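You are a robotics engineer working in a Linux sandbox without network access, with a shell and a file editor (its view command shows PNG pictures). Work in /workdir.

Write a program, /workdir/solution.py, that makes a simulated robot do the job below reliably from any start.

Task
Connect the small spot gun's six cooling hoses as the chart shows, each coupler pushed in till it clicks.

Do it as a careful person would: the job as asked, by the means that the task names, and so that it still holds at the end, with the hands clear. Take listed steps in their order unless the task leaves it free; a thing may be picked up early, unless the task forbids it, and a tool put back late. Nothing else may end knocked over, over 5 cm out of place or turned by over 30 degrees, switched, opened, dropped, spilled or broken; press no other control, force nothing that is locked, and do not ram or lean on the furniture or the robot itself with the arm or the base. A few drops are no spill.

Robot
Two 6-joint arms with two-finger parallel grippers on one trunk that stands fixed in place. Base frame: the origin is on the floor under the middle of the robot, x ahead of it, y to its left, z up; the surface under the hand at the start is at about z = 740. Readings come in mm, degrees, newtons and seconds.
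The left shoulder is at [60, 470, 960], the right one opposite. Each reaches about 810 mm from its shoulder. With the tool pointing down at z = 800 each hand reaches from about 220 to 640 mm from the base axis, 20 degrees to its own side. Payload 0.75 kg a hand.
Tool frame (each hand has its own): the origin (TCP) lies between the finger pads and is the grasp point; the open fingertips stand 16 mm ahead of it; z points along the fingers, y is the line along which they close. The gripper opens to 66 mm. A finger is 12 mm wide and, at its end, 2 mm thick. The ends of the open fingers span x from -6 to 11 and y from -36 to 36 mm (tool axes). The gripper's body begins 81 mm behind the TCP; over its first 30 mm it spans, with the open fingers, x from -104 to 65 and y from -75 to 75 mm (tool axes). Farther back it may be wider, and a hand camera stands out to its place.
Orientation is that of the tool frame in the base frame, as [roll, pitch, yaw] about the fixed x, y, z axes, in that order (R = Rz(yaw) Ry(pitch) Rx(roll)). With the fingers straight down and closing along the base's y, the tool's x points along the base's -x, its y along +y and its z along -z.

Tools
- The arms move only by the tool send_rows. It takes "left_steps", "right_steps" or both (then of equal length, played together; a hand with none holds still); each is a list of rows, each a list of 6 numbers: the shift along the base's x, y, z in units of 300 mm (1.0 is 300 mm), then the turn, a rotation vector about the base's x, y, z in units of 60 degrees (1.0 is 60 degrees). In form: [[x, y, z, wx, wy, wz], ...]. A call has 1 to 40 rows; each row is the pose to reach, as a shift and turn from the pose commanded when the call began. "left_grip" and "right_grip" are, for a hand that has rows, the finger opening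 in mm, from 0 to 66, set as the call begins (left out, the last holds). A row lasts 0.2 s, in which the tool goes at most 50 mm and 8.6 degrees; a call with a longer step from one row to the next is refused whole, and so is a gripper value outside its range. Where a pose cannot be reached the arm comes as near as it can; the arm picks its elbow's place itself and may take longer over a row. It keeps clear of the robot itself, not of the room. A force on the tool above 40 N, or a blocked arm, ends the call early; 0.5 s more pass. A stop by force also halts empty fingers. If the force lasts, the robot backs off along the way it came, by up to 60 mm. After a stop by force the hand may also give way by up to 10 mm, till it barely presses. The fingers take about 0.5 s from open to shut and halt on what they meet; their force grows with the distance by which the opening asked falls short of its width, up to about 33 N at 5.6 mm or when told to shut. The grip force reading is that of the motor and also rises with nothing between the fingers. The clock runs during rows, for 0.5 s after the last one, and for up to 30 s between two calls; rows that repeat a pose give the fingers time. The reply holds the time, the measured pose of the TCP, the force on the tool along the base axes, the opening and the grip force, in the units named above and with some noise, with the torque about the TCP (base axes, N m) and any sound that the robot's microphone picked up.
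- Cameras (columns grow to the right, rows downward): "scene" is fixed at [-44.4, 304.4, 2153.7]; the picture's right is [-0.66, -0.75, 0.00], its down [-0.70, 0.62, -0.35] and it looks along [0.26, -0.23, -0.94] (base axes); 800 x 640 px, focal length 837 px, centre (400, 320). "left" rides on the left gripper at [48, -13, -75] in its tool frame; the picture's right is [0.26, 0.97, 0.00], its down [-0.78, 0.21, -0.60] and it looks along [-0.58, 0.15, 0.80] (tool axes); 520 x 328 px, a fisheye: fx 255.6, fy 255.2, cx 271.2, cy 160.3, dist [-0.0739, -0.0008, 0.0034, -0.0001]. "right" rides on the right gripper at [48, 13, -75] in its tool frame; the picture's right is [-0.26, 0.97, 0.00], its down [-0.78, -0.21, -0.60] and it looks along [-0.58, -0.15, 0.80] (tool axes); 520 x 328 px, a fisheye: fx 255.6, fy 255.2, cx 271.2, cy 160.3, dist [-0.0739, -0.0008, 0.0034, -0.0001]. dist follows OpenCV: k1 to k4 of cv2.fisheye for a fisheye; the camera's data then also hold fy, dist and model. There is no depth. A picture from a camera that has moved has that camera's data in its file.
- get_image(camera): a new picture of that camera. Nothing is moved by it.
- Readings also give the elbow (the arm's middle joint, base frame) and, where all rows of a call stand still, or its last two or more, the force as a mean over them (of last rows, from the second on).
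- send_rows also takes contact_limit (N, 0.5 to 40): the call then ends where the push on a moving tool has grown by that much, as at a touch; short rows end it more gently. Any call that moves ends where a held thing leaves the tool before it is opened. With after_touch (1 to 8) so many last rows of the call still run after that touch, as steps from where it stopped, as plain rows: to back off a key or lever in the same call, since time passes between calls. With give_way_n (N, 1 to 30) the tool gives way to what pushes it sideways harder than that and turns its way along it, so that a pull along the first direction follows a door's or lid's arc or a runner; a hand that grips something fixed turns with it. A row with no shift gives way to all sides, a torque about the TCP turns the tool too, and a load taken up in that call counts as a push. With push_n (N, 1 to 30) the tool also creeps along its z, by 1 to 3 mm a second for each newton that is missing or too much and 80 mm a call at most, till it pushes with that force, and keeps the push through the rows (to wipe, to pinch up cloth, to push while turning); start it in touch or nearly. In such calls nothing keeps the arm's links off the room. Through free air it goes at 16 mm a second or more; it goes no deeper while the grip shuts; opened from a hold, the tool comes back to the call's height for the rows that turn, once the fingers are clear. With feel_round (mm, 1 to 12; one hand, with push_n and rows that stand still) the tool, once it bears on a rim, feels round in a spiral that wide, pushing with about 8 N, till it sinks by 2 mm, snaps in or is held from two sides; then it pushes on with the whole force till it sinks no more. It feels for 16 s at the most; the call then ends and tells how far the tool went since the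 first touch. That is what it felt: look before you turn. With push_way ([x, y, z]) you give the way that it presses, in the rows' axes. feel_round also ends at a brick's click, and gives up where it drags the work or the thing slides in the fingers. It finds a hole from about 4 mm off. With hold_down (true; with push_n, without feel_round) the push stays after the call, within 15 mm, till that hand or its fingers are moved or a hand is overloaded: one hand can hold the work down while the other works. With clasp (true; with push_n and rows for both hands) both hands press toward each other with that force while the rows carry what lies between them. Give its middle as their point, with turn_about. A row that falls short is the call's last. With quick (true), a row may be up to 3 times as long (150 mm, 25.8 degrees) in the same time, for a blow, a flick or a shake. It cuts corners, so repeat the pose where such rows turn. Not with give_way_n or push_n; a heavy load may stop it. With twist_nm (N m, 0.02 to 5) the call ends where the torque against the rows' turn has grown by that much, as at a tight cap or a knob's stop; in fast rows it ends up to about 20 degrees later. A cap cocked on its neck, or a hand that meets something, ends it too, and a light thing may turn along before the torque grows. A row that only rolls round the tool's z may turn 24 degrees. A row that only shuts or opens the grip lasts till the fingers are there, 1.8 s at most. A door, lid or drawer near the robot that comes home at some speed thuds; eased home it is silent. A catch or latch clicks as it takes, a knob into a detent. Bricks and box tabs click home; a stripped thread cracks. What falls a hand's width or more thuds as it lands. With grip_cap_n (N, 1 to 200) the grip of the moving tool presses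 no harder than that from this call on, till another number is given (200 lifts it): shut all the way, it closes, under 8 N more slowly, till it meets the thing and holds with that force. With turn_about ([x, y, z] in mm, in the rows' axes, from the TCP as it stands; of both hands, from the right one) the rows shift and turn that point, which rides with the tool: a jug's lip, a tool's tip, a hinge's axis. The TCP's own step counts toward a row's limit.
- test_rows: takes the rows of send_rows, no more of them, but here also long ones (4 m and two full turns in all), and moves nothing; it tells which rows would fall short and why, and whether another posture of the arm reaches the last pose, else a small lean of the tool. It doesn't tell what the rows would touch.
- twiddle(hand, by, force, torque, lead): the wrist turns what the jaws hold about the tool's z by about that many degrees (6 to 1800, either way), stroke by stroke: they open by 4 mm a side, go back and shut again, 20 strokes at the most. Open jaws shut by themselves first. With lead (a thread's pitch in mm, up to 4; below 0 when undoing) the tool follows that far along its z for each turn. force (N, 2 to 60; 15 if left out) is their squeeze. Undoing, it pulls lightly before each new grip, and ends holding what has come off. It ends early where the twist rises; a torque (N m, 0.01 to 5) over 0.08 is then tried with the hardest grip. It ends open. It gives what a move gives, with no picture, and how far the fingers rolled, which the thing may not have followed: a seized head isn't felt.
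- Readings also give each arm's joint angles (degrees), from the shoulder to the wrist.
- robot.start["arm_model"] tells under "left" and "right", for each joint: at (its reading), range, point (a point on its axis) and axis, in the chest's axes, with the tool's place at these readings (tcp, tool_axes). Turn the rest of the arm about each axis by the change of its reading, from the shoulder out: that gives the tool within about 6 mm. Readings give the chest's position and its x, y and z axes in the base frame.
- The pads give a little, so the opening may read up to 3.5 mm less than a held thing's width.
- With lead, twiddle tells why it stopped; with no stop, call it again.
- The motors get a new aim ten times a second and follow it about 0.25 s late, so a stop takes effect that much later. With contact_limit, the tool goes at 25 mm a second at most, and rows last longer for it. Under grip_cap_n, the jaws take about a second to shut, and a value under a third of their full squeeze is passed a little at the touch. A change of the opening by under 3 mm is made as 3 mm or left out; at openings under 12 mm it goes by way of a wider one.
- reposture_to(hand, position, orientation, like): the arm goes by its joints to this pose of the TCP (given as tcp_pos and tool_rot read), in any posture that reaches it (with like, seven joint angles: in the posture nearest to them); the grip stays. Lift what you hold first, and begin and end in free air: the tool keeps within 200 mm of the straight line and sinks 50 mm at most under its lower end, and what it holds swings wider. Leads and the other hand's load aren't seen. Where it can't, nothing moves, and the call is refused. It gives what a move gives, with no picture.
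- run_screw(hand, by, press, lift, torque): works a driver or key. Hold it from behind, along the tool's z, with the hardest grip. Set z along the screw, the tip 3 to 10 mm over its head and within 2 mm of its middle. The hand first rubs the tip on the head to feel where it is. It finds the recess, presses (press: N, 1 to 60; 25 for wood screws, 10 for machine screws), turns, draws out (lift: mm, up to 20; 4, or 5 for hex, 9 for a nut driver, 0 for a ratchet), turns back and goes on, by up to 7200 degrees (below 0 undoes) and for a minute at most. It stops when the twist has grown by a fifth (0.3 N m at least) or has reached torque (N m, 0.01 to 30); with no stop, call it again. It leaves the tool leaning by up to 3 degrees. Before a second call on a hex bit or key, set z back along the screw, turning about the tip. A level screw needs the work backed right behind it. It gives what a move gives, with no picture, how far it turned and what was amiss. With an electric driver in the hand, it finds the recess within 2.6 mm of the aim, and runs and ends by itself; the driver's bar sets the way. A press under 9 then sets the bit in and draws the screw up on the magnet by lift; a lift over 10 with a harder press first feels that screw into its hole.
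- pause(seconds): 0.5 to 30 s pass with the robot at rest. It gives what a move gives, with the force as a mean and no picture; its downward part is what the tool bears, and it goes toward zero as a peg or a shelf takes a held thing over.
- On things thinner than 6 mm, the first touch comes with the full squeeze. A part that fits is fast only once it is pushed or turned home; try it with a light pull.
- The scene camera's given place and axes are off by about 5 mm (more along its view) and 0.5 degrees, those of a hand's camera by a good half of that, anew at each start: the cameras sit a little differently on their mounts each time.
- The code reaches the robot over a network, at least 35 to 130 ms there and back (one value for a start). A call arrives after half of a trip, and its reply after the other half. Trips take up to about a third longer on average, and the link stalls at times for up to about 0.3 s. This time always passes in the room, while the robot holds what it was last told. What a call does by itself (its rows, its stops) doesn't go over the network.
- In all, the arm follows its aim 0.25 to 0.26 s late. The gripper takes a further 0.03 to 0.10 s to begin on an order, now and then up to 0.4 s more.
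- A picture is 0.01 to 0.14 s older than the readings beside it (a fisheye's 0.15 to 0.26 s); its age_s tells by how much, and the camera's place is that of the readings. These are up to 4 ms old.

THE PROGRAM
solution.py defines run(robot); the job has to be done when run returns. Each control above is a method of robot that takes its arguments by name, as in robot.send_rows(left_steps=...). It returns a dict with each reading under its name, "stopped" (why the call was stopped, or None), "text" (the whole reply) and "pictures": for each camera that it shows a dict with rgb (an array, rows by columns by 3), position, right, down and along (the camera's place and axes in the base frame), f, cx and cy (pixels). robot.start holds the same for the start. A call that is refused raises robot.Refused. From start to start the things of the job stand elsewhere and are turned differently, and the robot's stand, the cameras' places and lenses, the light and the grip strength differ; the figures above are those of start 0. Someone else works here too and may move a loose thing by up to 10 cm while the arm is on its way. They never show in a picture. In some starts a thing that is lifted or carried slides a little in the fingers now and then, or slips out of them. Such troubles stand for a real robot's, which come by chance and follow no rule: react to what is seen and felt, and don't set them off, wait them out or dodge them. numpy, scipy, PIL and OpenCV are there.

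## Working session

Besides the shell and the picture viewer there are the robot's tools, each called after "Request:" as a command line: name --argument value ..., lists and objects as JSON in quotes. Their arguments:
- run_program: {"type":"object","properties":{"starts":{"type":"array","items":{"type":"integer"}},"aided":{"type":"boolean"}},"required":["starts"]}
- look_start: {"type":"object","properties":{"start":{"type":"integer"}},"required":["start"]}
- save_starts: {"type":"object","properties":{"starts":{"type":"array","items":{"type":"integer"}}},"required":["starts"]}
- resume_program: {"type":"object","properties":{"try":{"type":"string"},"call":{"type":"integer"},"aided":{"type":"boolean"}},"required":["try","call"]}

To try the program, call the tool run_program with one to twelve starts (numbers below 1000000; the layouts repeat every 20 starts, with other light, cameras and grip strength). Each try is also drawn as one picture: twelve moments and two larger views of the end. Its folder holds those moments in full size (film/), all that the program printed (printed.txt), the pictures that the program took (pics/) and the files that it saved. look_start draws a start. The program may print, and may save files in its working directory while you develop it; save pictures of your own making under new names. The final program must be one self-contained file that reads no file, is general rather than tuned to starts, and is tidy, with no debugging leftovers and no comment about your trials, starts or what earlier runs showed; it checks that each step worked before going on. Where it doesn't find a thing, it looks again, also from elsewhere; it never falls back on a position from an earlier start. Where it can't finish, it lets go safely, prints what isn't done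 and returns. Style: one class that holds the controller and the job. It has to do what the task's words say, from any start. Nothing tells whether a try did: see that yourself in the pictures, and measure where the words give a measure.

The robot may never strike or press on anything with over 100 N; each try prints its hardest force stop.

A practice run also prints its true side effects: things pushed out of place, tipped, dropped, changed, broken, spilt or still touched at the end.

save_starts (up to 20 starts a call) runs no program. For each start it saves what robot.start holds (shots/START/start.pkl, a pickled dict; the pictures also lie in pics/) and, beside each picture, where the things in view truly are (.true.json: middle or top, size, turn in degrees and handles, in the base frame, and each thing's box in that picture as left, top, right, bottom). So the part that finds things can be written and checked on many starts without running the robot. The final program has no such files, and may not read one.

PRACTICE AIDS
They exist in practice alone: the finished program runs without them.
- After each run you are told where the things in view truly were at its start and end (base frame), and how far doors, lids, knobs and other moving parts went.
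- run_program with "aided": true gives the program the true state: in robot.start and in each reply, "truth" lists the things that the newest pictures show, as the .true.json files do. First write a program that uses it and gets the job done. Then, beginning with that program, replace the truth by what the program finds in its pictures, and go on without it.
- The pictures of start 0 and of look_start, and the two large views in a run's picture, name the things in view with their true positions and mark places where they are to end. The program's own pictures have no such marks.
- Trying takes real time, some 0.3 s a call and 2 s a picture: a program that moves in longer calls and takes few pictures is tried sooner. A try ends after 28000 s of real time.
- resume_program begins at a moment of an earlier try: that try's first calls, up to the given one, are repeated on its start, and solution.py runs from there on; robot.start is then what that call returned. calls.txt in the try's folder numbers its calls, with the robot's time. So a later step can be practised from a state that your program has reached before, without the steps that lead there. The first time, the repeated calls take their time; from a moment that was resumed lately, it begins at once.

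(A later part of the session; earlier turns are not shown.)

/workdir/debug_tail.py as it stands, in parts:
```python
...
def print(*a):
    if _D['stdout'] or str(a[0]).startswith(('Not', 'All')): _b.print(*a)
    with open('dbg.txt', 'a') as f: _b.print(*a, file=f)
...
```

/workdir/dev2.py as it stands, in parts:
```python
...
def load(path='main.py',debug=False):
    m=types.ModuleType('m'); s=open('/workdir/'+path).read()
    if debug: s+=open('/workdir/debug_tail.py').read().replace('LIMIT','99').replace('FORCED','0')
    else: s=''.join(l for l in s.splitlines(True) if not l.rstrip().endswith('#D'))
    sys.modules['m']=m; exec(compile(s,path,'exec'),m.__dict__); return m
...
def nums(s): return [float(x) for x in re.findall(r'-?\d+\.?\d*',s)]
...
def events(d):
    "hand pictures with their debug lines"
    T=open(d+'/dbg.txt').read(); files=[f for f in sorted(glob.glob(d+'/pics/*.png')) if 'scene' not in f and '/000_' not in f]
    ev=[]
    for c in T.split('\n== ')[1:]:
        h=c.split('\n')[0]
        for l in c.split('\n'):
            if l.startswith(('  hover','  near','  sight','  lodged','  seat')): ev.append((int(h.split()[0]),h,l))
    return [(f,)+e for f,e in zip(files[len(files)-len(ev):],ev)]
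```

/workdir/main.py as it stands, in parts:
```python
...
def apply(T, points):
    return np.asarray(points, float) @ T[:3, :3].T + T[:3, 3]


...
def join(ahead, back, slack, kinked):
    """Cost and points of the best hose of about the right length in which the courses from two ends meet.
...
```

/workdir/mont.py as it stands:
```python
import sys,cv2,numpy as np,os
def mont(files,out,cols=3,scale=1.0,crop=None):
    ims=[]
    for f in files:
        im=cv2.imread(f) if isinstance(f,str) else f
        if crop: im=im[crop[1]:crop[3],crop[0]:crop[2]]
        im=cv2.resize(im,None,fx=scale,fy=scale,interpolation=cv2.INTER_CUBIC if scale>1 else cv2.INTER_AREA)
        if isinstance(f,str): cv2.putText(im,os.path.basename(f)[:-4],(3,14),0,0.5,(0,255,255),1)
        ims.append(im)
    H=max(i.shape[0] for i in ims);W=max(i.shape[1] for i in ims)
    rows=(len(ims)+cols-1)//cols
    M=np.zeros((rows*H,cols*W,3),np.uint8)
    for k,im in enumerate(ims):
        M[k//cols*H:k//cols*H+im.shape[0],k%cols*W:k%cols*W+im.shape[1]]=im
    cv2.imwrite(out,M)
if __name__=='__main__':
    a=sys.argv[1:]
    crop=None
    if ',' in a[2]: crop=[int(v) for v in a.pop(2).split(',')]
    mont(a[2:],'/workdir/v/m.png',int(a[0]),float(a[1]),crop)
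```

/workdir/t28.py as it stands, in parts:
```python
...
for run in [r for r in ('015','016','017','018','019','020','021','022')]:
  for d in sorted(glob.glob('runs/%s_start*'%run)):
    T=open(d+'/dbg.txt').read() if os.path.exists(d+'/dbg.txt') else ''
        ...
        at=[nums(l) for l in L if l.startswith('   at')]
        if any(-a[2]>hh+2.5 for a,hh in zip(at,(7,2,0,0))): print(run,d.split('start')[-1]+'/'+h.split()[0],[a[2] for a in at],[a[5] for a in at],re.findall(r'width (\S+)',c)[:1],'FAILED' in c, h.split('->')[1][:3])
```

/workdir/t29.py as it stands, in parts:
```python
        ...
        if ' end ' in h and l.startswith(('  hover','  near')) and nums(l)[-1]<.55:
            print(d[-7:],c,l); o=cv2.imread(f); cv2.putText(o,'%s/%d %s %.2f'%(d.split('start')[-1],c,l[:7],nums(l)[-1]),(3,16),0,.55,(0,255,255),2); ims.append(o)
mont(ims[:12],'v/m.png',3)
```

View /workdir/v/m.png

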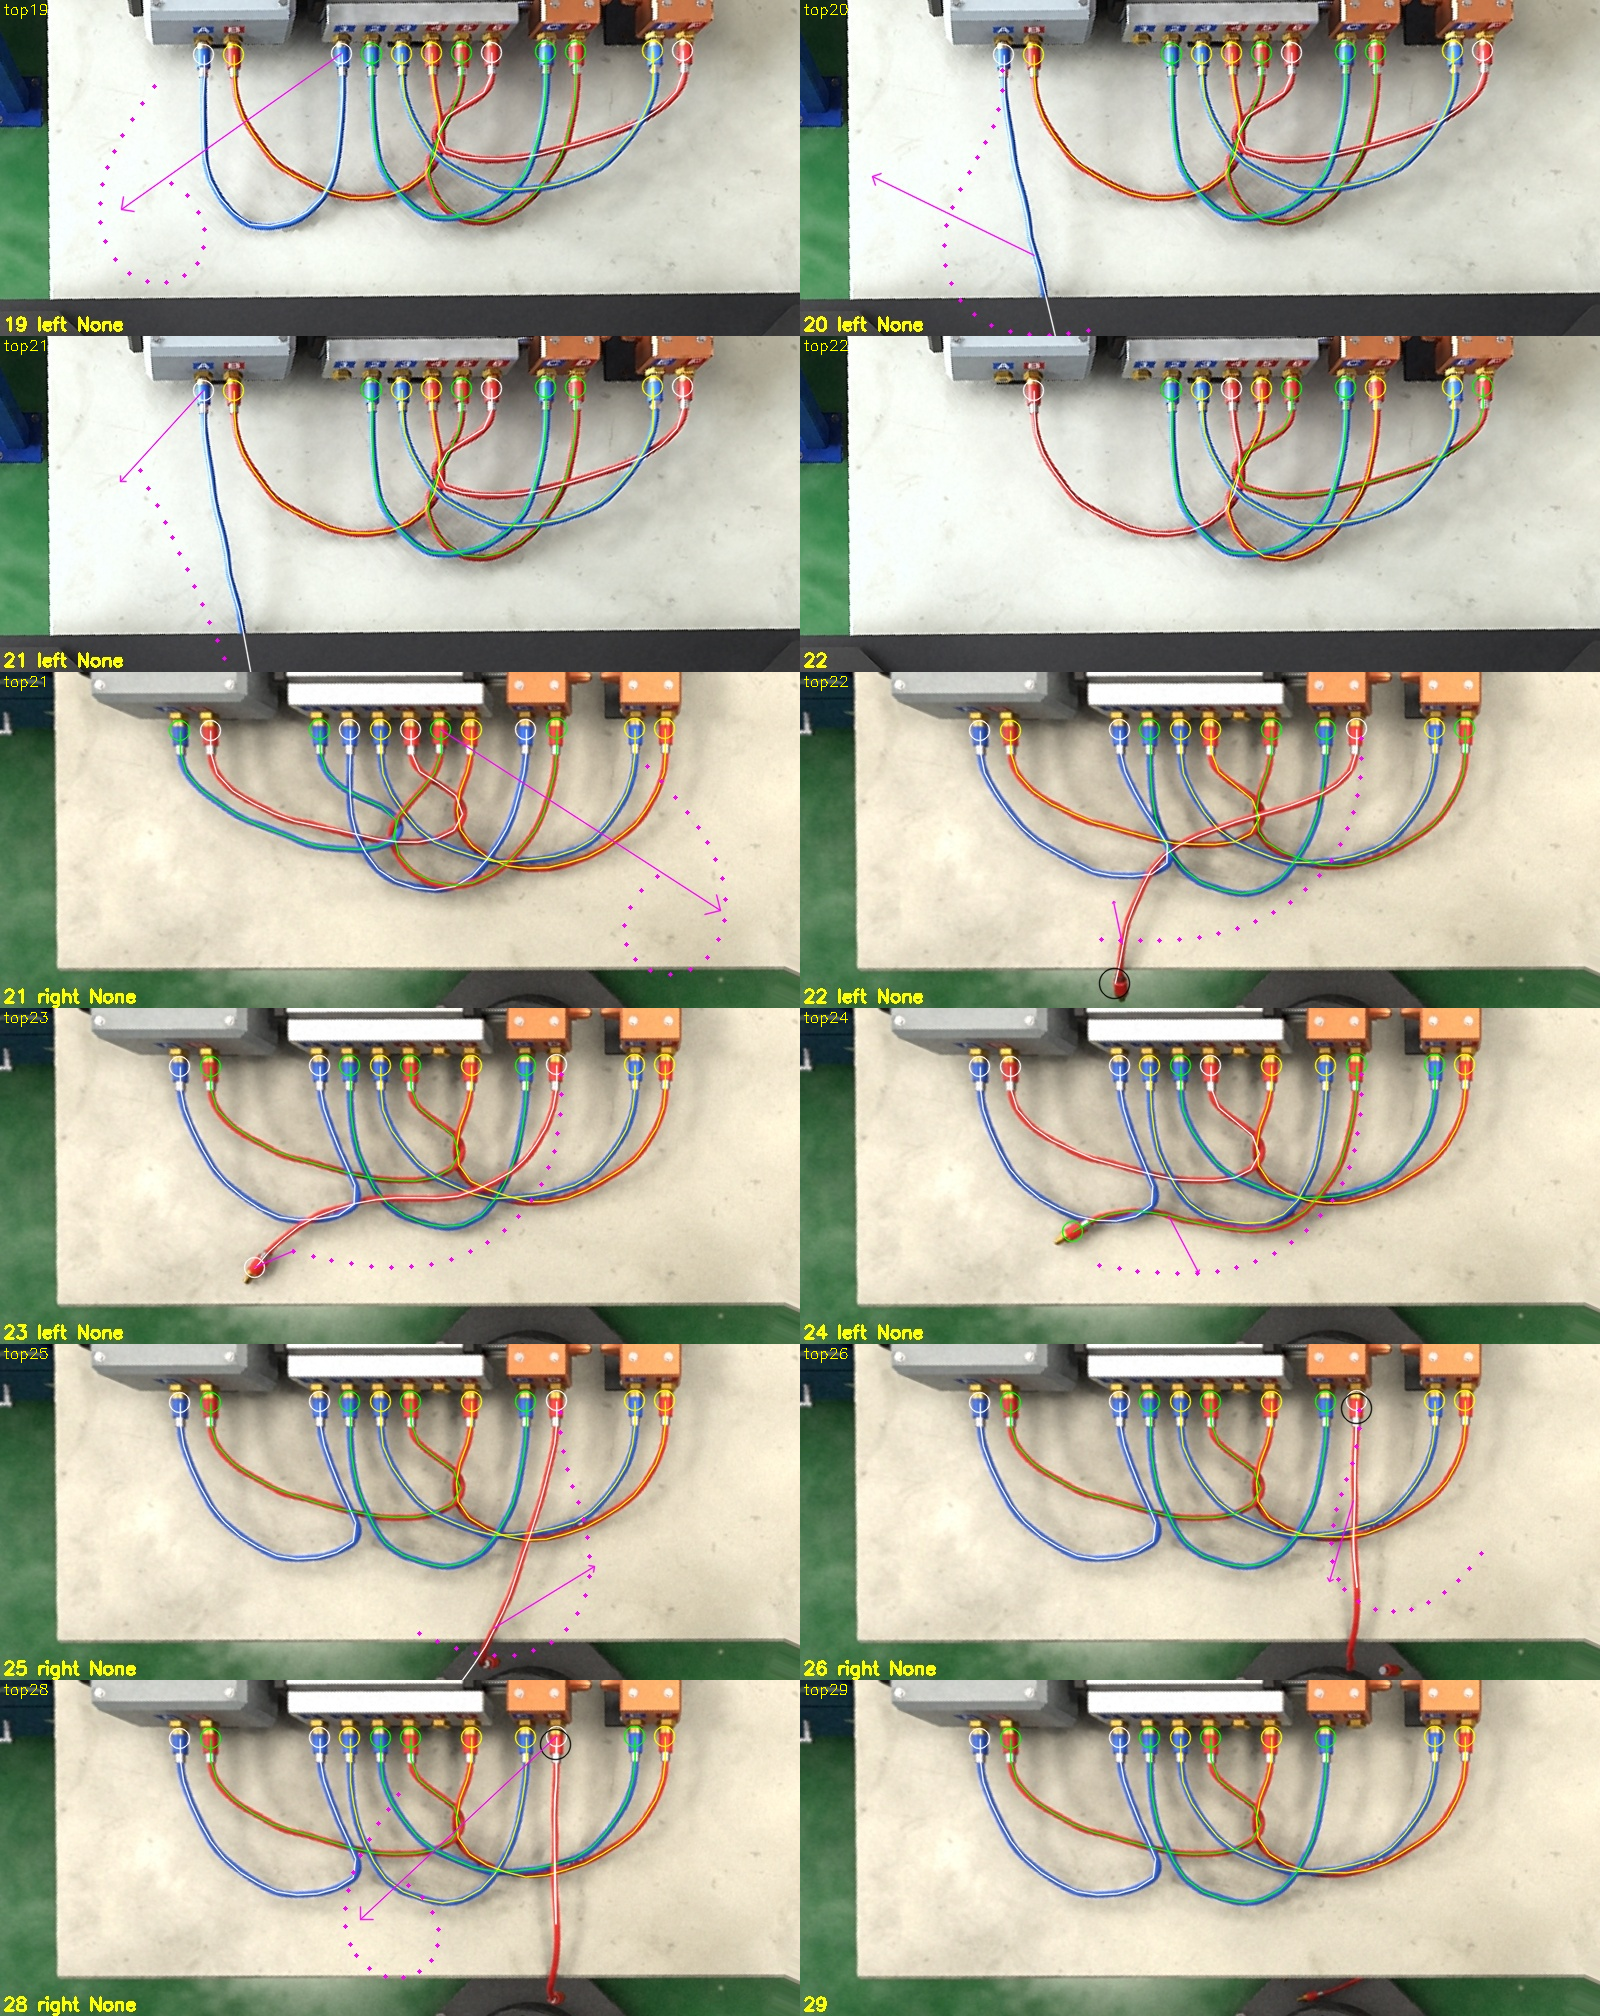

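```bash
cd /workdir && cat > t31.py <<'E'
from dev2 import *
from mont import mont
run=sys.argv[1]; ims=[]; n=0; rows=[]
for d in sorted(glob.glob('runs/%s_start*'%run)):
    s=d.split('start')[-1]; T=open(d+'/dbg.txt').read()
    for c in T.split('\n== ')[1:]:
        h=c.split('\n')[0]; L=c.split('\n'); k=int(h.split()[0])
        if ' hose ' not in h or (s=='19' and k>28): continue
        n+=1
        hov=[nums(l) for l in L if l.startswith('  hover')]; near=[nums(l) for l in L if l.startswith('  near')]; at=[nums(l) for l in L if l.startswith('   at')]
        F=sorted(glob.glob(d+'/f%02d_*.jpg'%k)); bad='FAILED' in c; w=re.findall(r'width (\S+)',c)[:1]
        print('%s/%d'%(s,k),'FAIL' if bad else '    ','lean',h.split('lean')[1].split()[0],[(x[3],x[6],x[-1]) for x in hov],[(x[2],x[-1]) for x in near],[a[2] for a in at],at[-1][5] if at else '',w)
        if bad and F:
            o=np.hstack([cv2.imread(f)[:420,300:780] for f in (F[0],F[-1])]); cv2.putText(o,'%s/%d %s'%(s,k,w),(3,22),0,.8,(0,255,255),2); ims.append(o)
print(n,len(ims)); mont(ims[:18],'v/m.png',3); o=cv2.imread('v/m.png'); cv2.imwrite('v/m.png',cv2.resize(o,None,fx=.68,fy=.68,interpolation=cv2.INTER_AREA))
E
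python3 t31.py 023
```

```text
10/3      lean 0 [(0.91, 0.7, 0.86)] [(3.4, 0.72)] [-7.0, -2.2, -0.5] 3.5 ['6.4']
10/6      lean 0 [(0.8, -1.3, 1.0)] [(-0.3, 1.0)] [-6.8, -1.6, -0.4] 4.6 ['6.2']
10/7 FAIL lean 0 [(0.6, 1.3, 0.92)] [(1.3, 0.0)] []  []
10/13      lean 0 [(0.86, -3.6, 0.83)] [(-3.2, 0.5)] [-8.0, -3.2, -2.9] 24.5 ['6.0']
10/15      lean 12 [(0.82, -3.0, 1.0)] [(-0.6, 1.0)] [-8.0, -0.2, 0.8] -2.9 ['6.2']
10/19      lean 0 [(0.83, 0.1, 0.56)] [(-1.5, 0.47)] [-10.7, -0.7, 0.3] 4.1 ['6.6']
12/3      lean 0 [(0.95, -1.9, 0.97)] [(-2.9, 1.0)] [-7.2, -2.7, -0.0] 3.9 ['6.1']
12/9      lean -12 [(0.89, -4.9, 1.0)] [(-4.9, 1.0)] [-7.9, -4.4, -4.2] 18.9 ['7.0']
13/3 FAIL lean 12 [(0.69, -2.0, 0.5)] [(-2.2, 0.5)] [-6.9, -3.2, -3.1, -3.0] 13.0 ['4.6']
13/4      lean 0 [(0.81, -0.2, 1.0)] [(3.0, 0.92)] [-7.7, -2.7, 1.4] 2.5 ['6.1']
13/8      lean 0 [(0.91, -4.4, 1.0)] [(-2.4, 1.0)] [-7.9, -4.5, -4.3, -4.2] 20.6 ['6.8']
13/11      lean 0 [(0.77, -6.2, 1.0)] [(-5.9, 1.0)] [-7.3, -5.0, -4.8, -4.4] 20.3 ['6.8']
14/11      lean 12 [(0.94, -4.7, 1.0)] [(-4.1, 1.0)] [-7.5, -1.4, 0.5] 3.6 ['6.2']
14/15      lean 12 [(0.89, -7.9, 0.5)] [(-7.6, 0.5)] [-8.0, -4.9, -4.8] 24.9 ['6.2']
14/22 FAIL lean 0 [(0.64, -7.0, 0.81)] [(-6.1, 0.25)] []  []
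14/23 FAIL lean 12 [(0.6, -9.2, 0.5)] [(-8.9, 0.5)] [-9.4, -9.5, -8.1, -8.0] 29.8 ['4.2']
14/24 FAIL lean 12 [(0.92, -8.9, 0.5)] [(-8.9, 0.5)] [-5.6, -2.8, -1.8, -1.8] 6.2 ['2.2']
14/26      lean 12 [(0.78, -0.7, 0.97)] [(3.8, 0.86)] [-7.7, -2.3, 0.2] 4.4 ['6.0']
14/30      lean 0 [(0.8, 1.0, 0.97)] [(3.3, 0.94)] [-5.3, -3.1, 0.6] 3.6 ['6.0']
14/31      lean 0 [(0.84, 1.1, 0.5)] [(-0.3, 0.5)] [-6.0, -2.1, 0.3] 4.9 ['6.8']
14/32      lean 0 [(0.85, 0.5, 0.44)] [(0.6, 0.36)] [-7.2, -2.8, -0.8] 3.0 ['6.2']
14/33      lean 0 [(0.86, -0.5, 0.58)] [(-4.5, 0.97)] [-6.7, -2.2, -1.6, 0.5] 4.3 ['6.6']
14/34 FAIL lean 0 [(0.83, -0.5, 0.64)] [(1.3, 0.36)] [-5.8, -1.2, 0.1] 3.5 ['4.2']
14/35      lean 0 [(0.86, -0.6, 0.58)] [(-1.0, 0.47)] [-8.9, -1.5, 0.7] 3.8 ['6.4']
14/39      lean 0 [(0.87, -3.4, 0.89)] [(-5.0, 0.97)] [-7.8, -1.8, -0.1] 3.6 ['6.8']
14/41      lean 0 [(0.9, -0.1, 0.94)] [(-2.5, 1.0)] [-7.6, -2.3, 0.6] 6.4 ['6.0']
14/42      lean 0 [(0.79, -3.0, 0.64)] [(-3.1, 0.42)] [-7.5, -1.5, 0.9] 5.5 ['5.8']
14/43      lean 0 [(0.82, -0.8, 0.61)] [(-1.1, 0.58)] [-6.2, -2.4, -0.2] 4.1 ['6.2']
14/46 FAIL lean 0 [(0.75, -1.3, 0.5)] [(-1.6, 0.5)] [-9.3, -2.2, -0.1] 3.4 ['0.4']
14/49 FAIL lean 0 [(0.87, -1.5, 0.5)] [(-0.2, 0.5)] [-6.8, -2.1, 0.7] 3.8 ['0.4']
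14/50      lean 0 [(0.88, 1.0, 0.66)] [(-1.0, 0.64)] [-7.2, -2.3, -0.5] 5.7 ['6.0']
15/3      lean 0 [(0.95, -4.9, 1.0)] [(-5.6, 1.0)] [-7.4, -2.4, -2.7, -2.6] 14.5 ['6.2']
15/10      lean -12 [(0.85, -3.7, 0.97)] [(-0.1, 1.0)] [-7.7, -3.8, -2.9, -2.7] 10.7 ['6.2']
15/11      lean 0 [(0.9, -4.9, 1.0)] [(-4.4, 1.0)] [-7.3, -4.4, -3.6, -3.3] 20.8 ['6.8']
15/20 FAIL lean 0 [(0.8, -2.9, 0.39)] [(-3.6, 0.36)] [-7.8, -1.7, 0.2] 6.1 ['3.5']
17/2      lean -12 [(0.67, 1.2, 0.64)] [(0.4, 0.56)] [-7.3, -2.3, -0.4] 4.7 ['5.9']
17/11      lean 12 [(0.61, -3.0, 1.0)] [(-2.2, 1.0)] [-6.4, -2.7, 0.4] 4.7 ['5.9']
17/14 FAIL lean -12 [(0.64, 0.4, 0.5)] [(0.1, 0.5)] [-7.4, -1.5, 0.5] 5.6 ['2.3']
17/16 FAIL lean 0 [(0.67, 1.8, 0.23)] [] []  []
17/17      lean 0 [(0.9, -1.8, 0.47)] [(-2.6, 0.5)] [-10.1, -2.2, -0.4] 3.7 ['5.6']
18/10 FAIL lean 0 [(0.83, -2.2, 0.86)] [(-1.5, 0.5)] [-9.9, -2.7, 0.1] 4.1 ['4.6']
18/11      lean 0 [(0.73, -1.4, 0.58)] [(-3.2, 0.5)] [-6.7, -1.8, 0.5] 5.0 ['6.1']
19/7 FAIL lean -12 [(0.97, -6.8, 0.84)] [(-6.3, 0.9)] [-7.4, -6.0, -5.3, -4.6] 19.8 ['12.2']
19/13      lean 0 [(0.85, -4.9, 1.0)] [(-5.2, 1.0)] [-8.2, -0.7, -1.4, -1.1] 12.0 ['6.2']
19/22      lean 0 [(0.59, -4.9, 0.42)] [(-6.8, 0.5)] [-7.1, -6.0, -5.8] 25.8 ['6.0']
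19/24      lean 0 [(0.61, -3.3, 1.0)] [(-3.2, 0.89)] [-7.5, -3.1, -2.2, -2.1] 9.4 ['6.2']
19/25      lean -24 [(0.58, -0.9, 0.47)] [(-5.1, 0.43)] [-7.1, -5.0, -4.7] 24.1 ['5.5']
19/26 FAIL lean 0 [(0.35, -3.9, 0.0)] [] []  []
19/27 FAIL lean -12 [(0.9, -3.5, 0.5)] [(-4.0, 0.51)] [-6.1, -1.8, -1.1] 8.5 ['0.5']
5/13      lean 0 [(0.91, -4.5, 1.0)] [(-4.4, 1.0)] [-6.6, -4.0, -3.8] 21.6 ['6.6']
50 15
```

View /workdir/v/m.png

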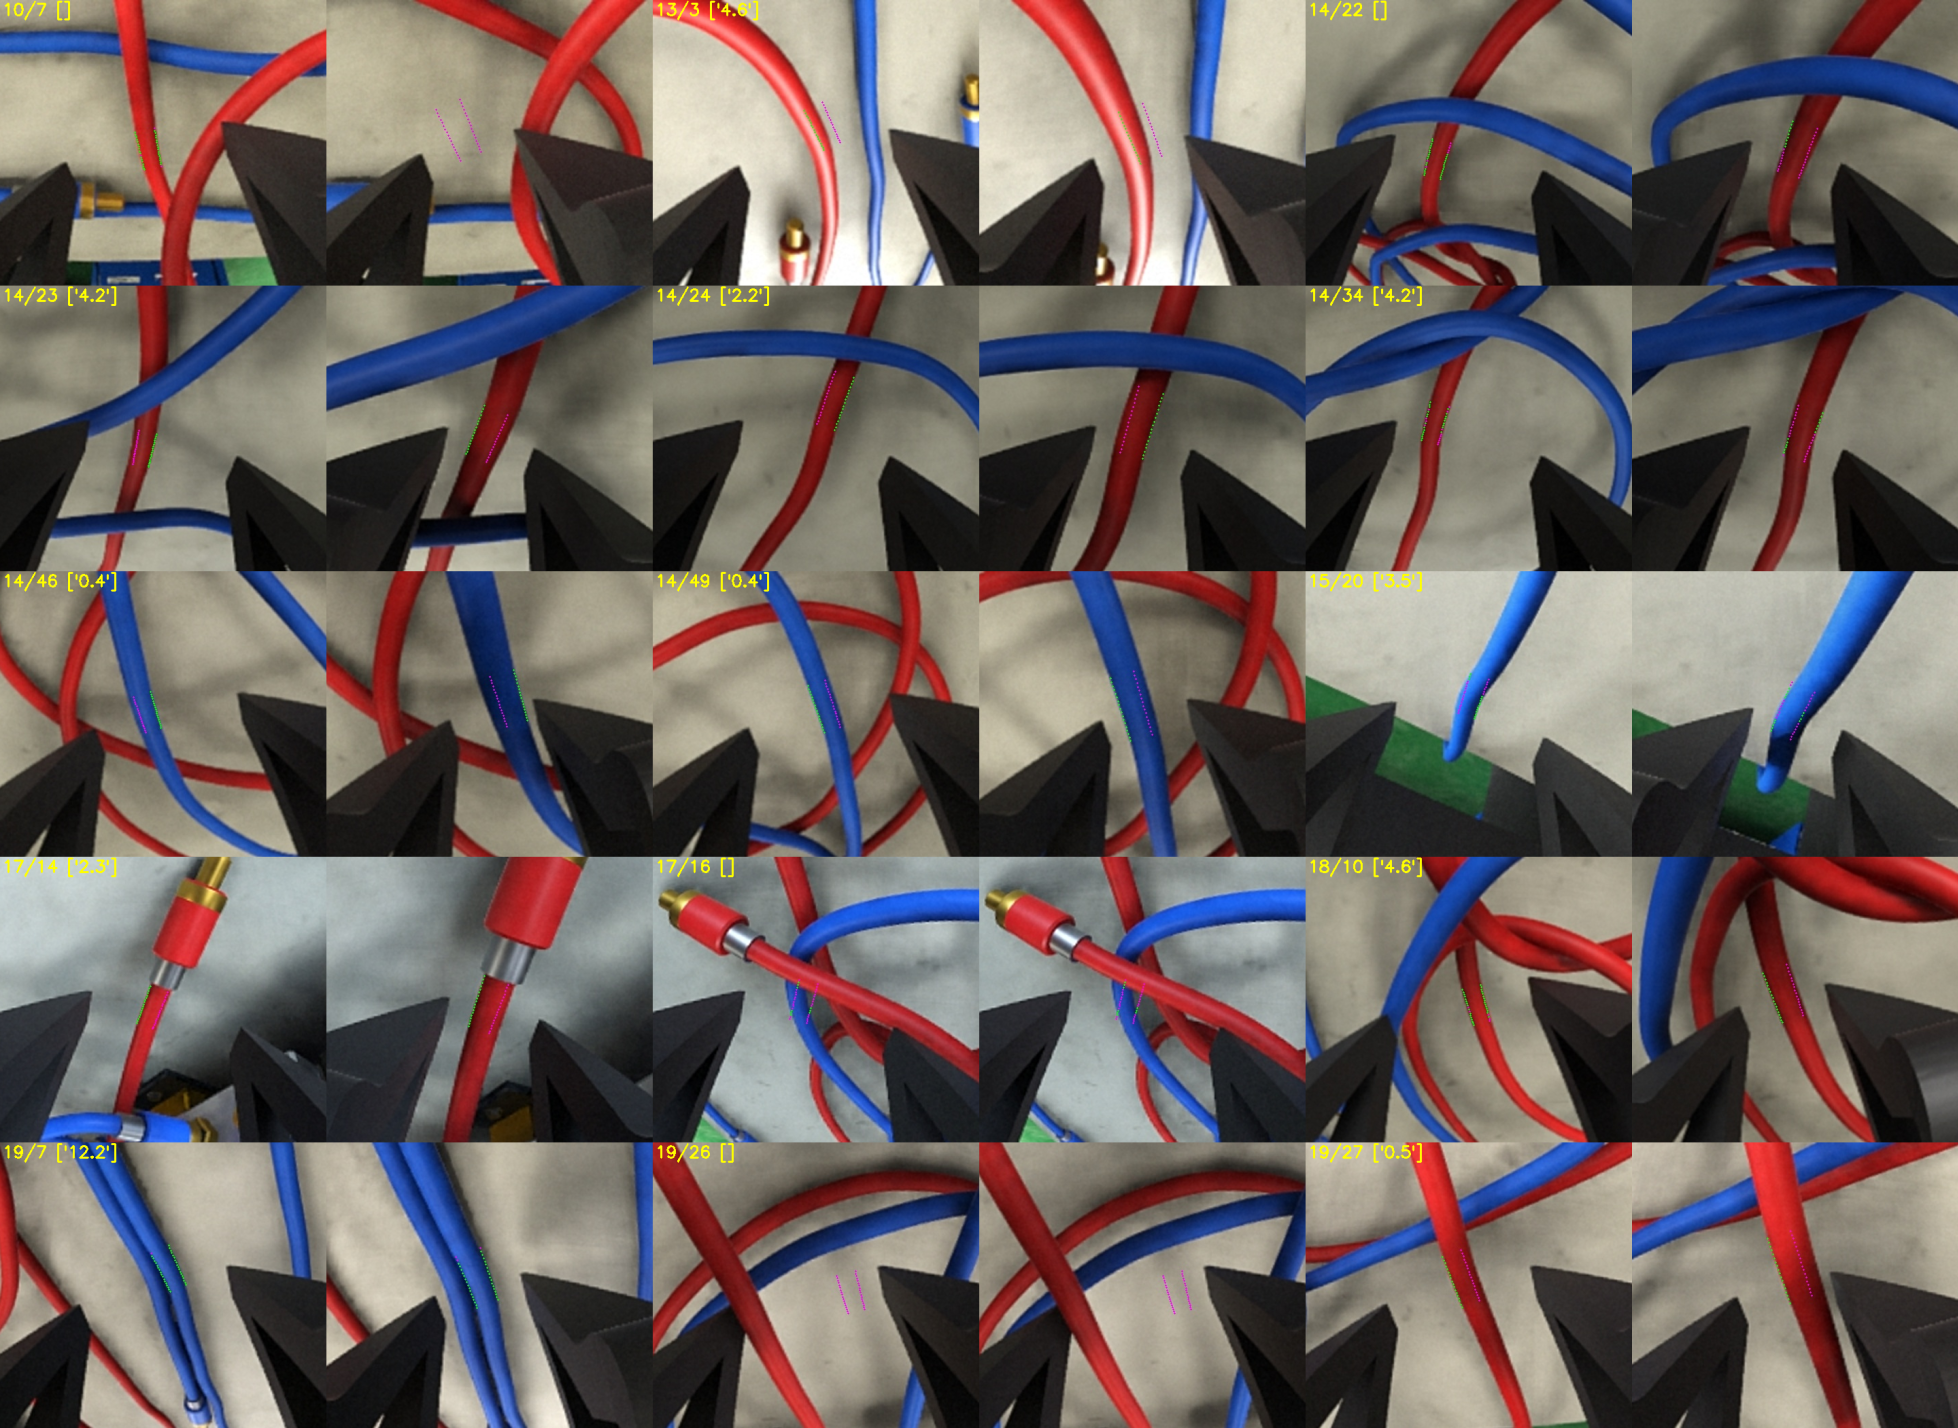

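```bash
cd /workdir && for d in runs/023_start*; do echo $d $(stat -c %y $d/dbg.txt | cut -c12-19) $(grep "^==" $d/dbg.txt | tail -1 | cut -c1-30); done; grep -h "!!" runs/023_start*/dbg.txt | sed 's/.*!! [0-9.]* \(left\|right\) //; s/[0-9.]\+/N/g' | sort | uniq -c | sort -rn | head -20; awk '/^== 13 /,/^== 14 /' runs/023_start17/dbg.txt | cut -c1-170 | grep -v "   at "; python3 mont.py 2 1 runs/023_start17/top{10,11,12,13,14,15,16,17,18,19}.jpg
```

```text
runs/023_start10 18:08:11 == 32 t=1497 real=3129 -100 le
runs/023_start12 17:42:14 == 21 t=909 real=1550 -100 rig
runs/023_start13 17:43:36 == 24 t=1001 real=1604 -98 lef
runs/023_start14 18:18:53 == 52 t=1995 real=3826 -479 ri
runs/023_start15 17:45:03 == 61 t=928 real=1814 none
runs/023_start16 17:40:07 == 18 t=814 real=1444 -99 left
runs/023_start17 17:54:44 == 29 t=1274 real=2265 -100 ri
runs/023_start18 17:47:43 == 23 t=1057 real=1915 -100 le
runs/023_start19 18:20:19 == 61 t=1871 real=3947 278 rig
runs/023_start5 17:42:00 == 20 t=882 real=1494 -78 left
    150 ['stopped in row N (left hand): the force on the tool passed its limit at N N (the rea']
    129 ['stopped in row N (right hand): the force on the tool passed its limit at N N (the re']
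     31 ['heard: pop']
      7 ['stopped in row N (left hand): the held thing left the tool; the commanded pose is now']
      6 ['heard: thud']
      5 ["w N: the arm would meet the robot's body; short by N mm and N degrees)"]
      4 ['oint N at its end (N is at the shoulder); short by N mm and N degrees)']
      3 ['stopped in row N (left hand): the force on the tool passed its limit at N N (the re']
      3 ['joint N at its end (N is at the shoulder); short by N mm and N degrees)']
      2 ['stopped in row N (right hand): the held thing left the tool; the commanded pose is no']
      2 ["ow N: the arm would meet the robot's body; short by N mm and N degrees)"]
      1 ['stopped in row N (right hand): the force on the tool passed its limit at N N (the r']
      1 ['oint N at its end (N is at the shoulder); short by N mm and N degrees)', 'stopped in row N (left hand): the force on the tool passed its limit at N N (the rea']
      1 ['joint N at its end (N is at the shoulder); short by N mm and N degrees)', 'stopped in row N (left hand): the force on the tool passed its limit at N N (the rea']
      1 ['heard: thud, thud, thud']
      1 ['heard: thud', 'stopped in row N (right hand): the force on the tool passed its limit at N N (the r']
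      1 ['heard: pop', 'stopped in row N (left hand): the force on the tool passed its limit at N N (the rea']
== 13 t=613 real=1076 158 right red (258,-64) yaw 160 end tilt 20 lean 0 -> D 0
  hover: reg [-19.3   7.7  -2.4] 0.58 fit [-9.4  5.6 -3.2] [ 0.6 23.1  2.9] clear 0.54
  near: fit [-4.9  3.6 -2.2] [ 0.6 22.5  3.1] 0.64
  width 15.5 33.3
  sight: slip [-1.6 -0.2  2.2] [-0.  -7.9  0.9] 0.69 socket [-10.1   1.8  -0.4] [ 0.2 -0.   0.4] 80 tip [-28.   -1.   20.2]
  sight: slip [-0.9 -0.1  2.2] [-0.  -9.4  1.4] 0.64 socket [-9.8  2.  -0.2] [0.1 0.1 0.3] 95 tip [-14.6  -0.6  -1.1]
   tip [-11.4   0.6  -0.2] [-13.2, -7.9, 1.6]
   tip [-9.1 -0.2 -0.3] [-12.4, -7.7, 3.4]
   tip [-6.8  0.2 -0.2] [-13.0, -8.4, 2.0]
   tip [-3.6 -0.3 -0.5] [-12.9, -8.9, 1.7]
   tip [-1.7  0.6  0. ] [-12.0, -7.9, 1.8]
   tip [-0.2  0.3 -0.2] [-12.2, -7.8, 1.9]
   tip [ 2.9 -0.6 -0.1] [-14.0, -8.5, 2.2]
   press 1 [ 5.3 -0.2 -0.6] [-15.7, -9.5, 2.3]  
   press 4 [ 7.1 -0.3 -0.9] [-21.1, -11.8, 2.3]  
   press 8 [10.  -0.2 -1.4] [-18.2, -7.9, 2.4]  
   !! 660.8 right ['stopped in row 2 (right hand): the force on the tool passed its limit at 40 N (the re']
   press 13 [10.2 -0.  -1.9] [0.6, 0.8, 4.6] STOP 
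   !! 662.3 right ['stopped in row 3 (right hand): the force on the tool passed its limit at 40 N (the re']
   press 30 [13.9 -0.2 -1.3] [0.1, 0.1, 2.9] STOP 
   press 13 [14.2 -0.1 -1.3] [-32.7, -15.5, 4.4]  
   !! 664.3 right ['stopped in row 3 (right hand): the force on the tool passed its limit at 40 N (the re']
   press 38 [20.3 -0.5 -1.2] [16.9, 9.0, 0.7] STOP 
   press 13 [20.4 -0.3 -1.4] [-23.0, -10.9, -0.1]  
   !! 666.4 right ['stopped in row 3 (right hand): the force on the tool passed its limit at 40 N (the re']
   press 46 [23.1 -0.1 -0.9] [2.2, 0.2, -0.2] STOP 
   press 13 [23.3 -0.1 -1.2] [-31.3, -16.3, 3.6]  
   !! 668.4 right ['stopped in row 2 (right hand): the force on the tool passed its limit at 41 N (the re']
   press 56 [23.2 -0.1 -1.3] [2.8, 2.5, 5.5] STOP 
  lodged [ 1.3  0.1 -2.1] 0.75
  width 15.5 32.6
  sight: slip [0.  0.  0.4] [-0.  -0.4  1. ] 0.62 socket [-9.8  1.2 -0.9] [-0.3 -0.1  0.2] 90 tip [12.8  0.5 -0. ]
   press 1 [13.   0.6 -0.9] [-18.0, -10.7, 3.2]  
   press 4 [13.1  0.5 -1. ] [-20.5, -12.4, 5.2]  
   press 8 [13.3  0.5 -1.2] [-21.6, -9.5, 7.7]  
   press 13 [13.4  0.6 -1.3] [-32.7, -16.1, 7.9]  
   !! 684.4 right ['stopped in row 2 (right hand): the force on the tool passed its limit at 40 N (the re']
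   press 30 [16.8  0.2 -1.4] [-0.5, 0.9, 3.8] STOP SNAP
  blue [-47, -33, -30, -14] [['3', 'E', 14], [((228, -242), 0.83), ((226, 258), 0.74), 10], ['C', '2', 28]]
  red [-31, 6, 36, 69] [['F', '6', 17], ['B', '4', 25], ['D', ((438, 121), 0.83), 38]]
    option -100 plug_plans none
    option -80 [438. 121.] 80 left red (456,76) yaw 115 hose tilt 20 lean -12 flip -> ~ (316,-40) yaw 175
== 14 t=693 real=1238 0 left red (456,76) yaw 115 hose tilt 20 lean -12 flip -> ~ (316,-40) yaw 175
```

View /workdir/v/m.png

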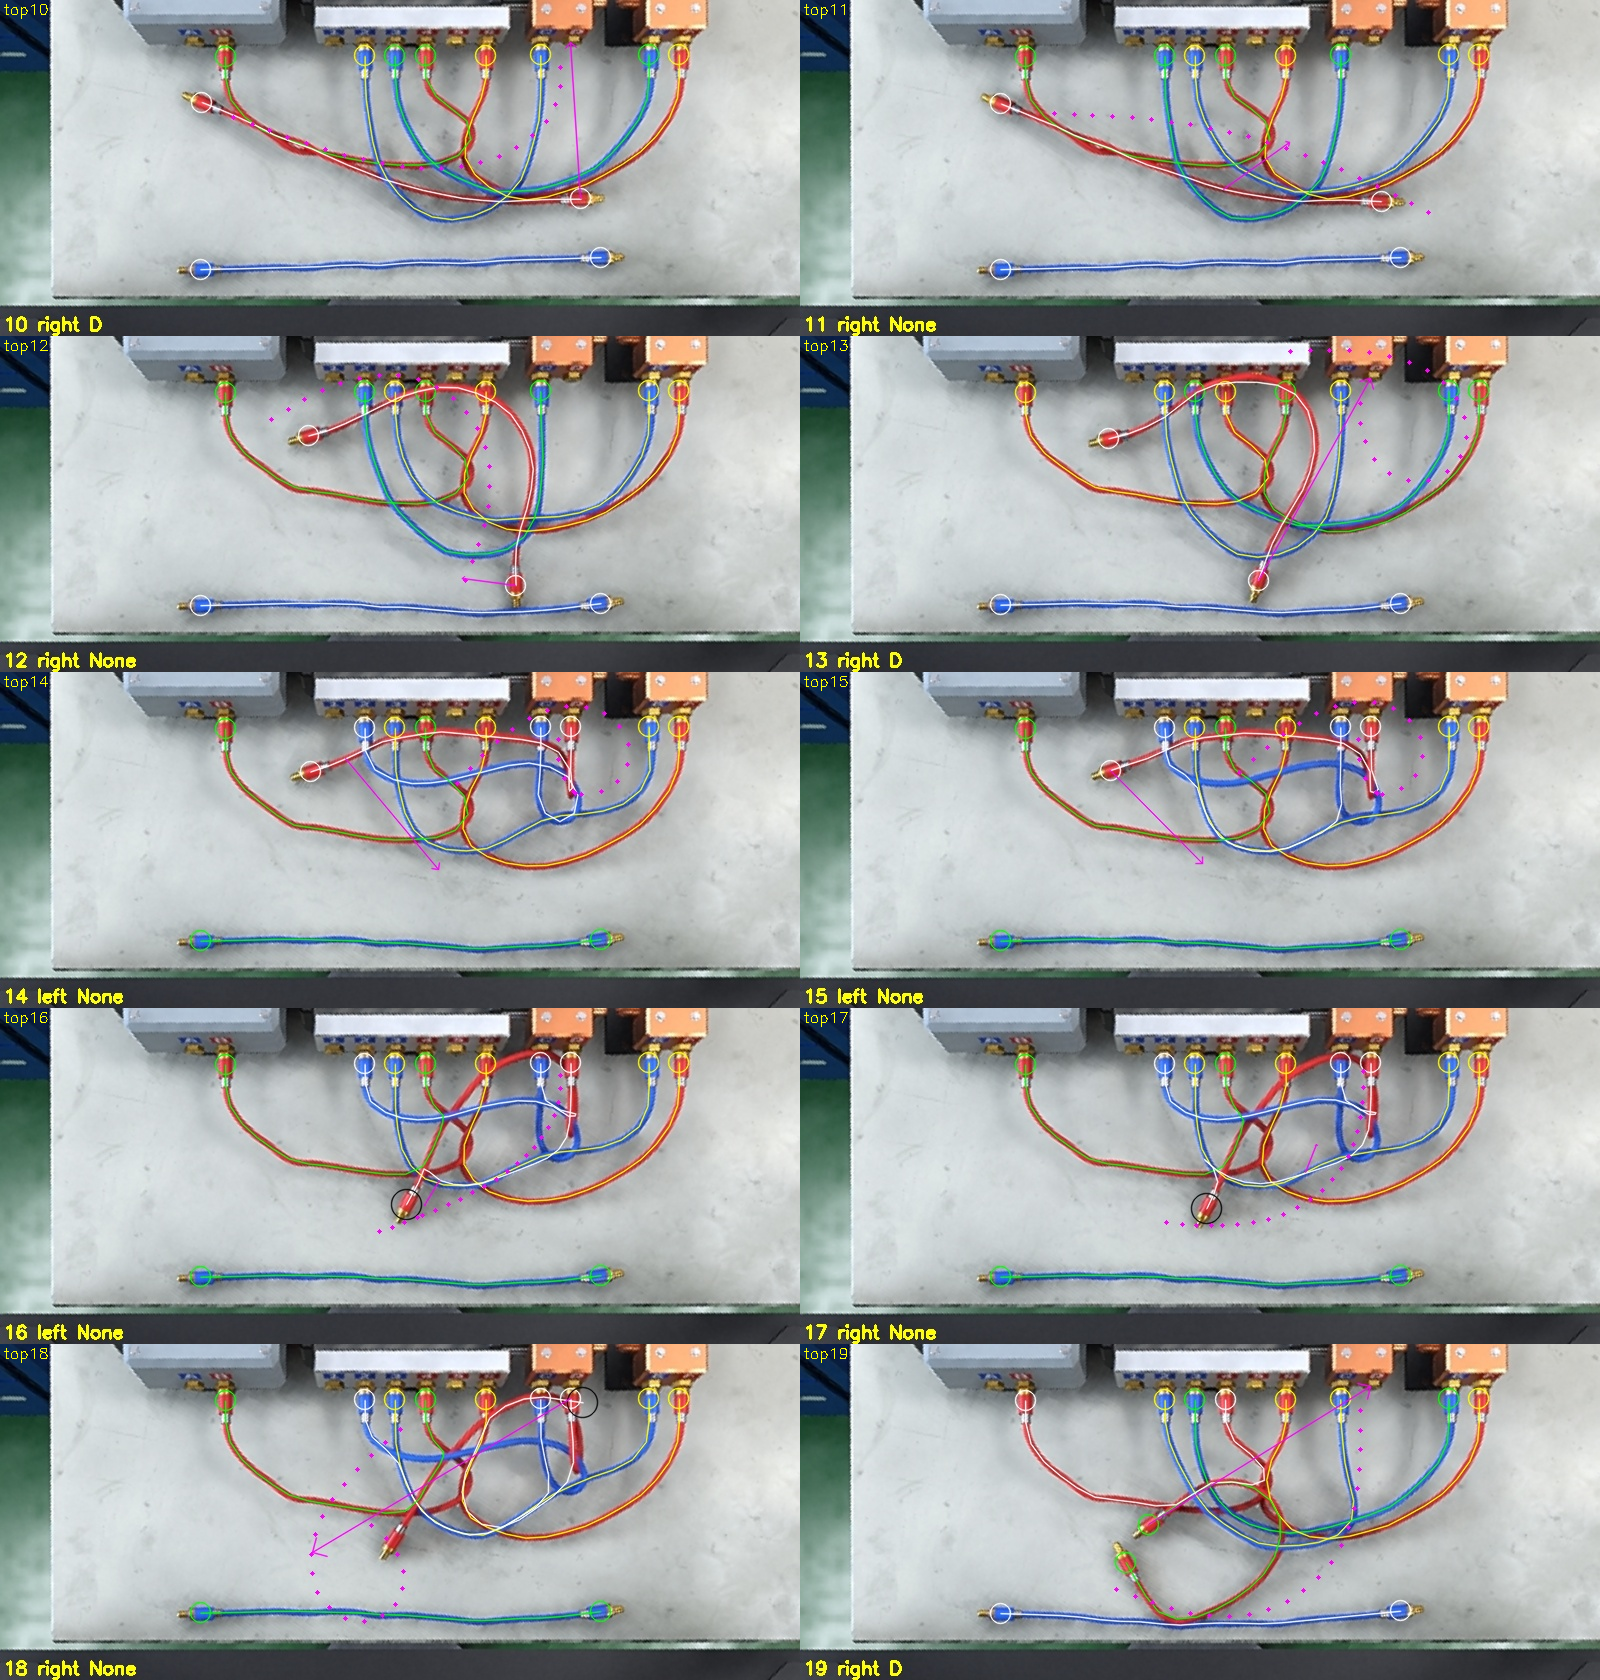

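```bash
cd /workdir && cat > t32.py <<'E'
from dev2 import *
from numpy.linalg import inv
m=load()
for run in sys.argv[1:]:
  for d in sorted(glob.glob('runs/%s_start*'%run)):
    s=d.split('start')[-1]; out=[]
    for f in sorted(glob.glob(d+'/state*.pkl')):
        S=pickle.load(open(f,'rb')); st=S['state']
        if len(st['plugged'])==12: break
        for h in S['hoses']:
            P=m.apply(inv(st['gun']),h[1])
            if P[:,0].min()<-285 or P[:,1].max()>350: out.append('%s%s:%d,%d%s'%(f[-6:-4],h[0][0],P[:,0].min(),P[:,1].max(),'?'*int(h[2][1][1]==0)))
    print(run,s,' '.join(out[:8]))
E
python3 t32.py 022 023; python3 mont.py 2 1 runs/023_start17/top0{1,2,3,4,5,6,7,8}.jpg; grep -E "^==|option" runs/023_start17/dbg.txt | awk '/^== 5 /,/^== 8 /' | cut -c1-150
```

```text
022 0 
022 1 
022 10 
022 11 18b:-288,275
022 2 14r:-291,285?
022 3 
022 4 
022 5 
022 6 
022 7 16b:-212,352 17b:-211,358 18b:-211,357
022 8 
022 9 
023 10 
023 12 
023 13 
023 14 
023 15 
023 16 
023 17 21b:-285,170
023 18 
023 19 
023 5 11b:-290,318 14r:-286,140
== 5 t=218 real=352 -99 right red (426,58) yaw 60 end tilt 20 lean -10 -> 6 0
    option 165 [434. 252.] 93 left red (434,252) yaw 68 end tilt 28 lean -20 -> 5 -16
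    option 165 [ 318. -215.] 41 right red (318,-215) yaw -83 end tilt 20 lean 0 -> D 0
    option 189 [265. 322.] 11 left blue (265,322) yaw 90 end tilt 28 lean 10 -> 2 0
    option 189 [ 276. -179.] 3 right blue (276,-179) yaw -88 end tilt 20 lean 0 -> C 0
== 6 t=267 real=450 192 right blue (276,-179) yaw -88 end tilt 20 lean 0 -> C 0
    option -100 [264. 231.] 2 left blue (264,231) yaw 94 end tilt 28 lean 10 -> 2 0
== 7 t=318 real=529 -98 left blue (264,231) yaw 94 end tilt 28 lean 10 -> 2 0
    option 163 [ 318. -217.] 41 right red (318,-217) yaw -85 end tilt 20 lean 0 -> D 0
    option 163 plug_plans none
    option 183 [282. 175.] 3 left blue (282,175) yaw 98 end tilt 28 lean 0 -> 3 -8
    option 183 [ 301. -326.] 5 right blue (301,-326) yaw -92 end tilt 20 lean 0 -> E 0
== 8 t=403 real=678 186 left blue (282,175) yaw 98 end tilt 28 lean 0 -> 3 -8
```

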